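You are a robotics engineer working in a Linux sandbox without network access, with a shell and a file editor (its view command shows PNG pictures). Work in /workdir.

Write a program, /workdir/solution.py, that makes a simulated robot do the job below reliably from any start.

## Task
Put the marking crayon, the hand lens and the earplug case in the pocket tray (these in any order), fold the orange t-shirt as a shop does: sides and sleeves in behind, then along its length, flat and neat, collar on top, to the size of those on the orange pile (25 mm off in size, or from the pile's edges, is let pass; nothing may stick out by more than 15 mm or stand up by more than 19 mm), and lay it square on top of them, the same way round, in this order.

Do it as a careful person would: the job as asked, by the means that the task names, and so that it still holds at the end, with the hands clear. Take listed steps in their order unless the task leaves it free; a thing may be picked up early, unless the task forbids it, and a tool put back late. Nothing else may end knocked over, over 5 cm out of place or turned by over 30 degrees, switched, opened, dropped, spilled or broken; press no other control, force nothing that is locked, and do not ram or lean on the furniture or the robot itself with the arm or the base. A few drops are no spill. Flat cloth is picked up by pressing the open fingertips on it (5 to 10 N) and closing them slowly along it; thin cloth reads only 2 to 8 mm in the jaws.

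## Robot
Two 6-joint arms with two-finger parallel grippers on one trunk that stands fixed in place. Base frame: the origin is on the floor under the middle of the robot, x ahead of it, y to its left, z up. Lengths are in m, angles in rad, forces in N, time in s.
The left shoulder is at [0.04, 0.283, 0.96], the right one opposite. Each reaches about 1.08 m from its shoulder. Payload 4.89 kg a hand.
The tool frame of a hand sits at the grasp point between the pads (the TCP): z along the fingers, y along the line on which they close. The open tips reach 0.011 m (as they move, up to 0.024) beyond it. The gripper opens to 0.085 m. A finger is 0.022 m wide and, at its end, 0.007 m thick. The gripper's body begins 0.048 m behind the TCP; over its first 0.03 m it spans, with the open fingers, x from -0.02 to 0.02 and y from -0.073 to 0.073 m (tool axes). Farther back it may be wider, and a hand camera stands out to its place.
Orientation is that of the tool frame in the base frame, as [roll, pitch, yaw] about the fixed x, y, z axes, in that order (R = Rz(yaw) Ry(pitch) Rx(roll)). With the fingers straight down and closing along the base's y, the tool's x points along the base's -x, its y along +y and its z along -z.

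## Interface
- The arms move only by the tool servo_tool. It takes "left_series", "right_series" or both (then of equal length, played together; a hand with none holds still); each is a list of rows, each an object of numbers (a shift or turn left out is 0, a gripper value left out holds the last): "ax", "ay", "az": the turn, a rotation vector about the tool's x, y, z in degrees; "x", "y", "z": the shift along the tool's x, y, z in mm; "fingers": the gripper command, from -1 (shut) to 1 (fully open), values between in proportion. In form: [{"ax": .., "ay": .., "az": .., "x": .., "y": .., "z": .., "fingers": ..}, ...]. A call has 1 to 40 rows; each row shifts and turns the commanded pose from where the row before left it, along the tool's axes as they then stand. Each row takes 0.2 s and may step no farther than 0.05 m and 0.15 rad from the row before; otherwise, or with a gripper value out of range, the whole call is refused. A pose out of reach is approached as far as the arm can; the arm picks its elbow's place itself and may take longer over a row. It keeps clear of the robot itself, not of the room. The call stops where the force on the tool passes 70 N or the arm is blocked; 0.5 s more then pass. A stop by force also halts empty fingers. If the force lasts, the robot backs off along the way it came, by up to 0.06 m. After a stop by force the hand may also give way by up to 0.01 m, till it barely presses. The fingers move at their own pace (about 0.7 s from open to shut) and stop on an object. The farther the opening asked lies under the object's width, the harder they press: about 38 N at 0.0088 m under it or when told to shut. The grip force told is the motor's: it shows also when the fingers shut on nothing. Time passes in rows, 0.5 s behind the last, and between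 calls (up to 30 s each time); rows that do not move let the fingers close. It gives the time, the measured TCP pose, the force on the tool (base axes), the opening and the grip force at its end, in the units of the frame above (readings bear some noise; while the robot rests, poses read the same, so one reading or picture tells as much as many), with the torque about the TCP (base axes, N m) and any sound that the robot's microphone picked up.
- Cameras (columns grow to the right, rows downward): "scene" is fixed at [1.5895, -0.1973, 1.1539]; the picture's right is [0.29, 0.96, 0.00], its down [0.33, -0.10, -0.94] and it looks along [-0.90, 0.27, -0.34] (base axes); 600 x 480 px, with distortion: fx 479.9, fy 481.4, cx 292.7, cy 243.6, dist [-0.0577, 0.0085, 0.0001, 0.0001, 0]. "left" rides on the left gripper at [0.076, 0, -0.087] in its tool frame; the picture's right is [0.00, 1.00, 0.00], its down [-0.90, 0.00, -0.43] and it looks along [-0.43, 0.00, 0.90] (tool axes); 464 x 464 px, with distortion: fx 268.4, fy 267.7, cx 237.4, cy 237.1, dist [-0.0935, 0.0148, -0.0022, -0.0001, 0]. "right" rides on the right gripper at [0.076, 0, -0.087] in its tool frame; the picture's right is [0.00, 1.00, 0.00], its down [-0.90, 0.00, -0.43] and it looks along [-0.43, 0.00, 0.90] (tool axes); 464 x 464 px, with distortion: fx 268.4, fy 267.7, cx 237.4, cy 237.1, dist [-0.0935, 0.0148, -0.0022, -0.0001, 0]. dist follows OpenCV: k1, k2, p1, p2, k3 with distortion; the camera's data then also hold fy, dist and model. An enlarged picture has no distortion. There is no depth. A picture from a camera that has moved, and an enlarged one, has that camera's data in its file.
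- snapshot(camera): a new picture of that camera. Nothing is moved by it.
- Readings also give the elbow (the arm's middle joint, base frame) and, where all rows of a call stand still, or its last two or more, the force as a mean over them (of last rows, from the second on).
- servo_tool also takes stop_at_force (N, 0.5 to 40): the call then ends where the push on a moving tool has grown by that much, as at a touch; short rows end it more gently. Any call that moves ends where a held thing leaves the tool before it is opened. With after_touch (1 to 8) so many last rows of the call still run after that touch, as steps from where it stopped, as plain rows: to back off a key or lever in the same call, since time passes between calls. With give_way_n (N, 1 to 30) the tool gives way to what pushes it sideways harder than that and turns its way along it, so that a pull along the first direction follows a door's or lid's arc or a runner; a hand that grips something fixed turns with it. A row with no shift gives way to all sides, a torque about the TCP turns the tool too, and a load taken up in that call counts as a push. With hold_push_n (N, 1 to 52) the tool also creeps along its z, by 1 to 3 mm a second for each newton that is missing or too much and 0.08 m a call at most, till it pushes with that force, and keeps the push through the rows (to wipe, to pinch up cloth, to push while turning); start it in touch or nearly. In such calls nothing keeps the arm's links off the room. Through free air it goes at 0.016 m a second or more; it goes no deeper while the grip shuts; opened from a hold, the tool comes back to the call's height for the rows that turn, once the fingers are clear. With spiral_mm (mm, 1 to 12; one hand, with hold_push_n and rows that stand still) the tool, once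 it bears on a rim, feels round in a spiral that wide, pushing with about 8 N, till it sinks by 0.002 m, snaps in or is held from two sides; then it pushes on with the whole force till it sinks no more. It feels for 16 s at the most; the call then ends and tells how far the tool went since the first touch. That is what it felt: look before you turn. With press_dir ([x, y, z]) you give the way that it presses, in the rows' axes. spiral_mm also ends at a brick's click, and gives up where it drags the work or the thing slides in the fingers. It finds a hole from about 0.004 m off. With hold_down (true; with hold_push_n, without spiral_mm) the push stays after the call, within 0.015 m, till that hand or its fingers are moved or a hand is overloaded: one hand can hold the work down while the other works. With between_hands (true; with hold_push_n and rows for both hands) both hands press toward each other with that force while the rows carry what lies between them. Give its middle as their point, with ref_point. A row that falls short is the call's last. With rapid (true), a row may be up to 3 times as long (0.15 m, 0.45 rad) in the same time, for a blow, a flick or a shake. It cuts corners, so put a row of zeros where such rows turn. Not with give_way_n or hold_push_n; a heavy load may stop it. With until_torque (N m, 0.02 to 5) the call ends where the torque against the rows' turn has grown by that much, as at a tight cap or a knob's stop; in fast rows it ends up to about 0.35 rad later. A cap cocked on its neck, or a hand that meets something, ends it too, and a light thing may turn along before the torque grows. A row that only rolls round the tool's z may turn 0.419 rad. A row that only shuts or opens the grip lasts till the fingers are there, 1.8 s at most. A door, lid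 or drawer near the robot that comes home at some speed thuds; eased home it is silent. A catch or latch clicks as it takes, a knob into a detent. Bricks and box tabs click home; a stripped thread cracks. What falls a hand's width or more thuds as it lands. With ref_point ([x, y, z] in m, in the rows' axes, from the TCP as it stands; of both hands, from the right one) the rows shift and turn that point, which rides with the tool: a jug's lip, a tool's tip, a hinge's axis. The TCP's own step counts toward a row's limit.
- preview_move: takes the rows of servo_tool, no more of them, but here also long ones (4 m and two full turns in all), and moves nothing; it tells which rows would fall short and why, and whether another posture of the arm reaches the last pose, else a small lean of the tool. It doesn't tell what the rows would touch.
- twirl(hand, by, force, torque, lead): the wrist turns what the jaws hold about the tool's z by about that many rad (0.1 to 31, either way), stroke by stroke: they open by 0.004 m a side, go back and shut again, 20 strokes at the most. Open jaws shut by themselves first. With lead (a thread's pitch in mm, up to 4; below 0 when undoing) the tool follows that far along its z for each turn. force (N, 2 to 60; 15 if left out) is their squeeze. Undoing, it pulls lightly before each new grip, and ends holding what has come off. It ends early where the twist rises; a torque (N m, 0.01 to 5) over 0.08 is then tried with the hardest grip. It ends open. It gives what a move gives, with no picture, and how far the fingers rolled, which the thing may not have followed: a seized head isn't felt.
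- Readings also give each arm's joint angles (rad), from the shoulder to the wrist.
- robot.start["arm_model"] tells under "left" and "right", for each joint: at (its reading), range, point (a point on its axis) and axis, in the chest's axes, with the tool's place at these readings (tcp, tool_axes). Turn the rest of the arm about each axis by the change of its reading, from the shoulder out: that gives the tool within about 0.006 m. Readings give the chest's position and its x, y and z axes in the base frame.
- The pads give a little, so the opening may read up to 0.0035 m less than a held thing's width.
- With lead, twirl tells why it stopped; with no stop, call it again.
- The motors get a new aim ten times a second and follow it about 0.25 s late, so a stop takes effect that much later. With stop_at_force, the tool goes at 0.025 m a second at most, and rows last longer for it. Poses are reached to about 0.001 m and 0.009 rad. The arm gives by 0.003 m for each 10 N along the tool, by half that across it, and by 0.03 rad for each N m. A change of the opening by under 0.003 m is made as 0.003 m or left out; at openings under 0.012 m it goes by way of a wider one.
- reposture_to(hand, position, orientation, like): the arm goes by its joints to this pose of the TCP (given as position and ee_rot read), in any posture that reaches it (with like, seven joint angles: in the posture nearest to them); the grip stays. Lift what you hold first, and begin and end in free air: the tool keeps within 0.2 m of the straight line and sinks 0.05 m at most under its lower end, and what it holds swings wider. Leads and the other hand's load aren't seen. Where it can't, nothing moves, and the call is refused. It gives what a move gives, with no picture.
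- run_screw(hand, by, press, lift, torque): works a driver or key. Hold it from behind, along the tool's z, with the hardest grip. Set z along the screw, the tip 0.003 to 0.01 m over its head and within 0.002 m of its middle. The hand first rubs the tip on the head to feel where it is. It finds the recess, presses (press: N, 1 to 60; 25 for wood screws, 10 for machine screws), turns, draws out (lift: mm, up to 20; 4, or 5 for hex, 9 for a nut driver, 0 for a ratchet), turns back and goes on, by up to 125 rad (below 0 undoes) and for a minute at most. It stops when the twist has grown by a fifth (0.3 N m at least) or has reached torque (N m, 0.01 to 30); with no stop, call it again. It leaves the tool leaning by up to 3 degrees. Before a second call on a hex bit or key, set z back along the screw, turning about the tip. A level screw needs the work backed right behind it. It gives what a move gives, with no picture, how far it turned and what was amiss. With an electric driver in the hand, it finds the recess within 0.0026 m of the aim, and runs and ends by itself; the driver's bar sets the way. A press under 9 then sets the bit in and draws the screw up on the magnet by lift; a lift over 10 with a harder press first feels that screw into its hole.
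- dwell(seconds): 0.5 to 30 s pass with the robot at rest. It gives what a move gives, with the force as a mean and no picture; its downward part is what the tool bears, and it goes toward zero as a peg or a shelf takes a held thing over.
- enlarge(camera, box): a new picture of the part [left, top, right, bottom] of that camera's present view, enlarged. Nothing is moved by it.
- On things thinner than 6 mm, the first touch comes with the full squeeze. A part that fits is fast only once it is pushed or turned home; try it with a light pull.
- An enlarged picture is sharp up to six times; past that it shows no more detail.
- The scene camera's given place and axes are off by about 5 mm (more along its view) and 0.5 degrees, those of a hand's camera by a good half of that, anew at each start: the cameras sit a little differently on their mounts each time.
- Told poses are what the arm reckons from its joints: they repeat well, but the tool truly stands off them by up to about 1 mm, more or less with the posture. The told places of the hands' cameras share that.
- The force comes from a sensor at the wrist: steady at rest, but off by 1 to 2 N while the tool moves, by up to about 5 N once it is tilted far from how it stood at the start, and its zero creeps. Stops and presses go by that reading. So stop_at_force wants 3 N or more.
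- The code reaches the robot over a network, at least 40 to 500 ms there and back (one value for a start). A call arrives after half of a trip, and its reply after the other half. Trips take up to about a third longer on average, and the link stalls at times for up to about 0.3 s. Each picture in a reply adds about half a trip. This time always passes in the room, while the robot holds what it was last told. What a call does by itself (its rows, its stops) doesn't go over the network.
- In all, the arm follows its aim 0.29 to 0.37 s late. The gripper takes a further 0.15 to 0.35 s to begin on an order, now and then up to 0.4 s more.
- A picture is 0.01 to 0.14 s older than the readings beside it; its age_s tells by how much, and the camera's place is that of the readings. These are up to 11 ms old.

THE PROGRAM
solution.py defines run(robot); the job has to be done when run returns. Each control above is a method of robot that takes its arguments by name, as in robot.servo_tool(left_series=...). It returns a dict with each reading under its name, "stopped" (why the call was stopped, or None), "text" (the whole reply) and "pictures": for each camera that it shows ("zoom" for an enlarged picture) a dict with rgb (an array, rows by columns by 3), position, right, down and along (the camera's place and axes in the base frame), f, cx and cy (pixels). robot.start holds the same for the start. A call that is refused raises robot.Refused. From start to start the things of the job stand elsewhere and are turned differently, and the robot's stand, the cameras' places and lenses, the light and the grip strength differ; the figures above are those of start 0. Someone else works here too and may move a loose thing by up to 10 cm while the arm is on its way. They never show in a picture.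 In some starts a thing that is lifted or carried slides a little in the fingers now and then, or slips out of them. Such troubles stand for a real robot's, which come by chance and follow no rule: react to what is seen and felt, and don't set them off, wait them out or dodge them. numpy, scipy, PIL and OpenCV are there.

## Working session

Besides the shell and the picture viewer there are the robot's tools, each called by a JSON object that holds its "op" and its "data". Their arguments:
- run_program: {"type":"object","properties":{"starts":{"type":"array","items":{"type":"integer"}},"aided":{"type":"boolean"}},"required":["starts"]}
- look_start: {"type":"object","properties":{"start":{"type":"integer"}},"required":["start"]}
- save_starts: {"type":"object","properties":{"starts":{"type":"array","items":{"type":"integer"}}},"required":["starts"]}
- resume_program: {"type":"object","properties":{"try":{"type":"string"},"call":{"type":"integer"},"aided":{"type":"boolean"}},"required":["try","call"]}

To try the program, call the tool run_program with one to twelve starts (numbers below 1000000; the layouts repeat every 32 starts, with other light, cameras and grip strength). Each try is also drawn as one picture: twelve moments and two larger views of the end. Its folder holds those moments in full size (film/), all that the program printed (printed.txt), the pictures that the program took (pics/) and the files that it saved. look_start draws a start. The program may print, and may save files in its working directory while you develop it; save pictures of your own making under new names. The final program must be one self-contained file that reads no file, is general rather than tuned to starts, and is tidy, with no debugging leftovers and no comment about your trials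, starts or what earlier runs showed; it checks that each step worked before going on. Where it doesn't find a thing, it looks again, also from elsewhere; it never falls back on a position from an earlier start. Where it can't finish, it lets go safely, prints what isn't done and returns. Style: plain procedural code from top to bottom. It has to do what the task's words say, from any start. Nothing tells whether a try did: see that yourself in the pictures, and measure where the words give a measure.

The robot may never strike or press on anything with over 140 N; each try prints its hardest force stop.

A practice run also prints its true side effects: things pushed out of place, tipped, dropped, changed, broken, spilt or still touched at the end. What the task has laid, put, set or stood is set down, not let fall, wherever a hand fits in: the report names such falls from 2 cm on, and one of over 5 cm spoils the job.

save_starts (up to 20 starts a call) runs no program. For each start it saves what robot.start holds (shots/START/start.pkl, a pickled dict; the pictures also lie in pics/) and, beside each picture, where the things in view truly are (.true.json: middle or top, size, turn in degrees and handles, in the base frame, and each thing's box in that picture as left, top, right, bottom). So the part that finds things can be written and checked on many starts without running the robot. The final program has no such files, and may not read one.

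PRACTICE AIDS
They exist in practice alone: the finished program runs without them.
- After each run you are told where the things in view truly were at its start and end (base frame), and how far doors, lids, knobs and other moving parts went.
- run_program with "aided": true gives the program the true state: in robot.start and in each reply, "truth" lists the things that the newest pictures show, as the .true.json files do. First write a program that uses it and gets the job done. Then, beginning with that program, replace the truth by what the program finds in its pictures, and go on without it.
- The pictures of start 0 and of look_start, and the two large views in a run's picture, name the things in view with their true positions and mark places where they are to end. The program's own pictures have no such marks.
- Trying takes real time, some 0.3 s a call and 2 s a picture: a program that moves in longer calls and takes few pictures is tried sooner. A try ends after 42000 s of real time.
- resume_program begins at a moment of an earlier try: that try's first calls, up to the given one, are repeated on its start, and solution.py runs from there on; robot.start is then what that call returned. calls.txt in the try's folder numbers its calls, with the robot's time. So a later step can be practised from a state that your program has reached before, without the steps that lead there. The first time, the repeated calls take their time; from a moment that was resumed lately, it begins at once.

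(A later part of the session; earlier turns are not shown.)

```bash
cd /workdir && grep -E "\] (places|room|pile|push|drawn|pushed|FAIL|TROUBLE|STEP|F) " runs/014_start838/log.txt | cut -c1-230; grep -h "tray check" runs/01[34]_start*/log.txt | awk '{print $4}' | sort -n | tail -3; nproc; cat dev/fake.py | head -120
```

```text
[15|6.5] places 0.63 {'centre': array([0.8224978 , 0.37720526]), 'length': 0.21904547119140624, 'width': 0.1435037384033203, 'heading': -2.9356689453125} {'centre': array([ 0.94098553, -0.58111951]), 'length': 0.36586752319335936,
[327|193.7] room 0.252 0.018 (np.float64(-0.8143294751103352), np.float64(0.4644721392684706))
[349|204.5] drawn l [0.499 0.6   1.08 ] F[-0.3, 0.3, 0.5] g85.1/0 | r [ 0.942 -0.602  0.787] F[-0.9, 4.8, 8.2] g85.6/0
[359|206.8] pile {'centre': array([ 0.94509753, -0.59312195]), 'length': 0.3637614440917969, 'width': 0.2807169189453125, 'heading': -6.340187072753906}
[368|210.2] STEP 0 area 0.098
[1265|241.6] STEP 1 area 0.223
[2815|306.7] STEP 0 area 0.196
[4063|343.8] STEP 0 area 0.26
[5033|378.9] STEP 0 area 0.24
[5033|378.9] FAIL the shirt could not be folded l [0.498 0.6   1.079] F[-0.7, 0.1, 0.6] g84.8/0 | r [ 0.696 -0.081  1.221] F[-1.3, -0.1, 0.0] g85.1/0
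[5060|388.7] F l [0.5  0.6  1.08] F[-0.5, 0.2, 0.2] g84.8/0 | r [ 0.8   -0.593  1.22 ] F[-0.9, -0.4, 0.1] g85.1/0 [[0.622, 0.142, 0.741], [0.982, 0.246, 0.742], [0.746, -0.256, 0.753], [0.636, -0.412, 0.744]] [1.001, -0.45, 0.742]
0.003
0.003
0.003
2
"""offline stand-in: python3 dev/fake.py START...  (runs solution.py in tmp/fake_startN; checks rows, reach, arm clearance)"""
import sys,os,pickle,numpy as np,cv2,shutil,glob
from scipy.spatial.transform import Rotation as Rot
sys.path.insert(0,'/workdir/dev')
from lib0 import ray
import caps
from heapfit import fit,T
class Refused(Exception): pass
def rect(c,l,w,h):
    a=np.radians(h); R=np.array([[np.cos(a),np.sin(a)],[-np.sin(a),np.cos(a)]])
    return np.array(c)+np.array([[-l,-w],[-l,w],[l,w],[l,-w]])/2@R
HEAP=[(.74,-.255),(.70,-.25),(.63,.02),(.645,.04),(.64,.27),(.775,.27),(.80,.283),(.825,.26),(.82,.22),(.875,.14),(.845,-.08),(.79,-.24)]
OR=(200,95,40)
class Fake:
    Refused=Refused
    def __init__(s,n):
        st=s.start=pickle.load(open(f'/workdir/shots/{n}/start.pkl','rb')); s.t=0; s.n=n; s.calls=0; s.worst=(9,); s.bad=[]; s.low={}
        s.p={h:np.array(st[h+'_position'],float) for h in('left','right')}
        s.R={h:Rot.from_euler('xyz',st[h+'_ee_rot']).as_matrix() for h in s.p}; s.g={h:.085 for h in s.p}; s.held={}
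        t=T(n); s.heap=fit(n)[0](HEAP); s.edge=.63 if n in(4,6,17,18,28) else .58; c=t['orange t-shirt']['centre']
        q=t.get('pocket tray',dict(top=(.8,.7),yaw=-90)); s.tray=rect(q['top'][:2],.14,.22,q['yaw'])
        s.e1=q['top'][1]+.2
        s.pile=np.array([{0:.84,6:.96,14:.89}.get(n,c[0]+.06),c[1]-.575]); s.ph=(n*7)%20-10
        s.items={k:[np.array(t[k]['centre'][:2]),t[k]['yaw']+(0 if k=='earplug case' else 90)] for k in('marking crayon','earplug case','hand lens')}
    def rep(s,**k):
        r=dict(time=s.t,stopped=None,text='',pictures={}); s.calls+=1
        for h in s.p:
            r.update({h+'_position':list(s.p[h]),h+'_ee_rot':list(Rot.from_matrix(s.R[h]).as_euler('xyz')),h+'_wrist_force':[0,-3*caps.SIDE[h],0],h+'_torque':[0,0,0],h+'_finger_gap':max(s.g[h]+(.009 if h in s.held else 0),.005),h+'_grip_force':30})
        r.update(k); return r
    def pose(s,h): return caps.pose_of(s.p[h],s.R[h])
    def servo_tool(s,left_series=None,right_series=None,**o):
        S={h:r for h,r in(('left',left_series),('right',right_series)) if r is not None}; n={len(r) for r in S.values()}
        assert len(n)==1 and 1<=max(n)<=40; k=3 if o.get('rapid') else 1; tag=G['state'].get('tag')
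        for i in range(max(n)):
            for h,rows in S.items():
                r=rows[i]; d=np.array([r.get(a,0) for a in'xyz'])/1e3; w=np.radians([r.get('a'+a,0) for a in'xyz'])
                if np.linalg.norm(d)>.05*k or np.linalg.norm(w)>.15*k: raise Refused('row too long %s %s'%(d,w))
                a=s.pose(h); step=s.R[h]@d; s.p[h]=s.p[h]+step; s.R[h]=s.R[h]@Rot.from_rotvec(w).as_matrix(); b=s.pose(h)
                if not caps.reachable(h,b,-0.004): s.bad.append((tag,h,np.round(b,2).tolist()))
                tip=b[:2]+.02*s.R[h][:2,2]
                if h in s.held: it=s.items[s.held[h]]; it[0]=b[:2]+caps.turned(it[0]-a[:2],b[3]-a[3]); it[1]+=b[3]-a[3]
                elif h=='left' and s.g[h]<.001 and b[2]<.785 and tag in('R','F') and abs(step[2])<.002: s.tray=s.tray+step[:2]*.9
                elif 'hold_push_n' in o and s.g[h]>.08: s.pile+=step[:2]
                elif 'hold_push_n' in o and s.g[h]<.001:
                    for it in s.items.values():
                        if np.linalg.norm(it[0]-tip)<.03: it[0]=it[0]+step[:2]
                elif s.g[h]>.08 and b[2]<.78 and np.abs(caps.turned(tip-s.pile,-s.ph))[0]<.187 and np.abs(caps.turned(tip-s.pile,-s.ph))[1]<.147: s.pile+=step[:2]
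                if 'fingers' in r:
                    assert -1<=r['fingers']<=1; g=(r['fingers']+1)/2*.085
                    if g>s.g[h]: s.held.pop(h,0)
                    elif 0<g<s.g[h]-.015 and b[2]<.775 and tag=='I':
                        for k2,it in s.items.items():
                            if np.linalg.norm(it[0]-tip)<.035: s.held[h]=k2
                    s.g[h]=g
            c=caps.clearance(s.pose('left'),s.pose('right'))
            if c<s.worst[0]: s.worst=(float(round(c,3)),tag)
            if c<.12: s.low[(tag,s.calls)]=min(s.low.get((tag,s.calls),(9,)),(float(round(c,3)),i,max(n),np.round(s.pose('left'),2).tolist(),np.round(s.pose('right'),2).tolist(),caps.clearance(s.pose('left'),s.pose('right'),True)[1:]))
        s.t+=.2*max(n)+.7
        return s.rep(stopped='as much as was asked') if o.get('stop_at_force')==3 else s.rep()
    def dwell(s,seconds): s.t+=seconds; return s.rep()
    def snapshot(s,camera):
        pic=dict(s.start['pictures'][camera]); s.t+=.3
        if camera!='scene':
            p,R=s.p[camera],s.R[camera]; S=G['state']; tag=S.get('tag','I'); e=s.edge
            pic.update(position=p+R@[.076,0,-.087],right=R@[0,1,0],down=R@[-.903,0,-.43],along=R@[-.43,0,.903])
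            im=np.full((464,464,3),150,np.uint8)
            def poly(P,z,col):
                P=np.array(P); P=np.concatenate([np.linspace(a,b,12,endpoint=False) for a,b in zip(P,np.roll(P,-1,0))])
                u,v,_,_=G['project'](pic,np.c_[P,np.full(len(P),z)]); cv2.fillPoly(im,[np.round(np.clip(np.c_[u,v],-3000,3000)*8).astype(np.int32)],col,cv2.LINE_AA,3)
            poly(rect((e-.1,p[1]),.2,1.1,0),.74,(175,175,175)); poly(rect((.9,s.e1+.2),.8,.4,0),.74,(110,110,110)); poly(rect((.9,s.e1-1.39-.2),.8,.4,0),.74,(110,110,110)); poly(s.tray,.766,(50,85,170)); poly(rect(s.pile,.363,.283,s.ph),.772,OR)
            hem=S.get('hem',.3); y=hem-.333; INK=(70,50,120)
            if tag in('I','H','R',''): poly(s.heap,.75,OR)
            elif tag in('A','Bfree'): poly(rect((e+.2,y),.4,.665,1),.746,OR); poly(rect((e+.19,y-.165-(.05 if s.n%3==0 else 0)),.186,.08,1),.746,INK)
            elif tag=='B':
                f=min(e+.49,1.075)+.015; poly(rect((f-.185,y),.37,.665,0),.746,OR); poly([(f-.36,y-.32),(max(f-.5,e),y-.26),(max(f-.43,e),y-.12),(f-.36,y-.14)],.746,OR)
            elif tag=='C': poly(rect((e+.157,y),.28,.665,-1),.746,OR)
            elif tag=='Dlook': poly(rect((e+.157,-.02),.28,.2,-1),.746,OR)
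            elif tag in('D','P'): poly(rect((e+.157,.06),.28,.36,-1),.754,OR)
            elif tag=='E': poly(rect(s.pile+.03*caps.unit(s.ph),.08,.186,s.ph),.79,(90,50,130))
            for k,(c,h) in s.items.items():
                if k=='hand lens': poly(rect(c+.007*caps.unit(h),.04,.023,h),.752,(215,215,215)); poly([c-.018*caps.unit(h)+.012*caps.unit(a) for a in range(0,360,30)],.752,(25,25,25))
                else: poly(rect(c,*G['ITEMS'][k],h),.752,(220,190,30) if k[0]=='m' else (30,140,60))
            pic['rgb']=im
        return s.rep(pictures={camera:pic})
for n in map(int,sys.argv[1:]):
    d=f'/workdir/tmp/fake_start{n}'; shutil.rmtree(d,ignore_errors=True); os.makedirs(d); os.chdir(d)
    G={}; exec(compile(open('/workdir/solution.py').read(),'solution.py','exec'),G)
    r=Fake(n%32); G['run'](r); L=open('log.txt').read()
    print(n,'sim %.0f s, %d calls, clear'%(r.t,r.calls),r.worst,'unreach',len(r.bad),r.bad[:1],'hem %.2f'%G['state'].get('hem',0),'slides',L.count('slide'),'looks',L.count('] items'),[l[:400] for l in L.splitlines() if 'FAIL' in l or 'TROUBLE' in l or 'Error' in l],''.join(l.split('STEP ')[1][0] for l in L.splitlines() if 'STEP' in l))
    if os.environ.get('V'):
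        for k,v in r.low.items(): print('   ',k,v)
    for f in glob.glob('*.pkl'): os.remove(f)
```

```bash
cd /workdir && grep -E "\] (laid|STOP|SHORT) " runs/014_start838/log.txt | cut -c1-230; ls runs/014_start838/*.png; python3 dev/sheet.py 014 tmp/s.png H,Ar,Arr,F 838 260 4; grep -h "tray check" runs/01[34]_start*/log.txt | awk '{print $4}' | sort -n | uniq -c
```

```text
[1054|232.5] laid [  1.01    0.236   0.771 -90.234  11.72   -0.452] [ 1.011 -0.295  0.773 89.883  9.717 -0.135]
[2667|298.5] laid [  1.063   0.236   0.772 -90.035  27.703  -1.269] [ 1.064 -0.339  0.771 89.79  23.462 -1.088]
[3913|336.2] laid [  1.01    0.234   0.771 -83.364  11.929  -0.645] [ 1.012 -0.322  0.773 96.598  9.778 -0.492]
[4852|371.3] laid [  1.009   0.235   0.771 -89.621  11.497  -0.732] [ 1.014 -0.422  0.775 90.075  8.228 -1.197]
runs/014_start838/A.png
runs/014_start838/Ar.png
runs/014_start838/Arr.png
runs/014_start838/B.png
runs/014_start838/Bfree.png
runs/014_start838/F.png
runs/014_start838/H.png
runs/014_start838/film.png
     50 0.0
     17 0.001
      8 0.002
     10 0.003
```

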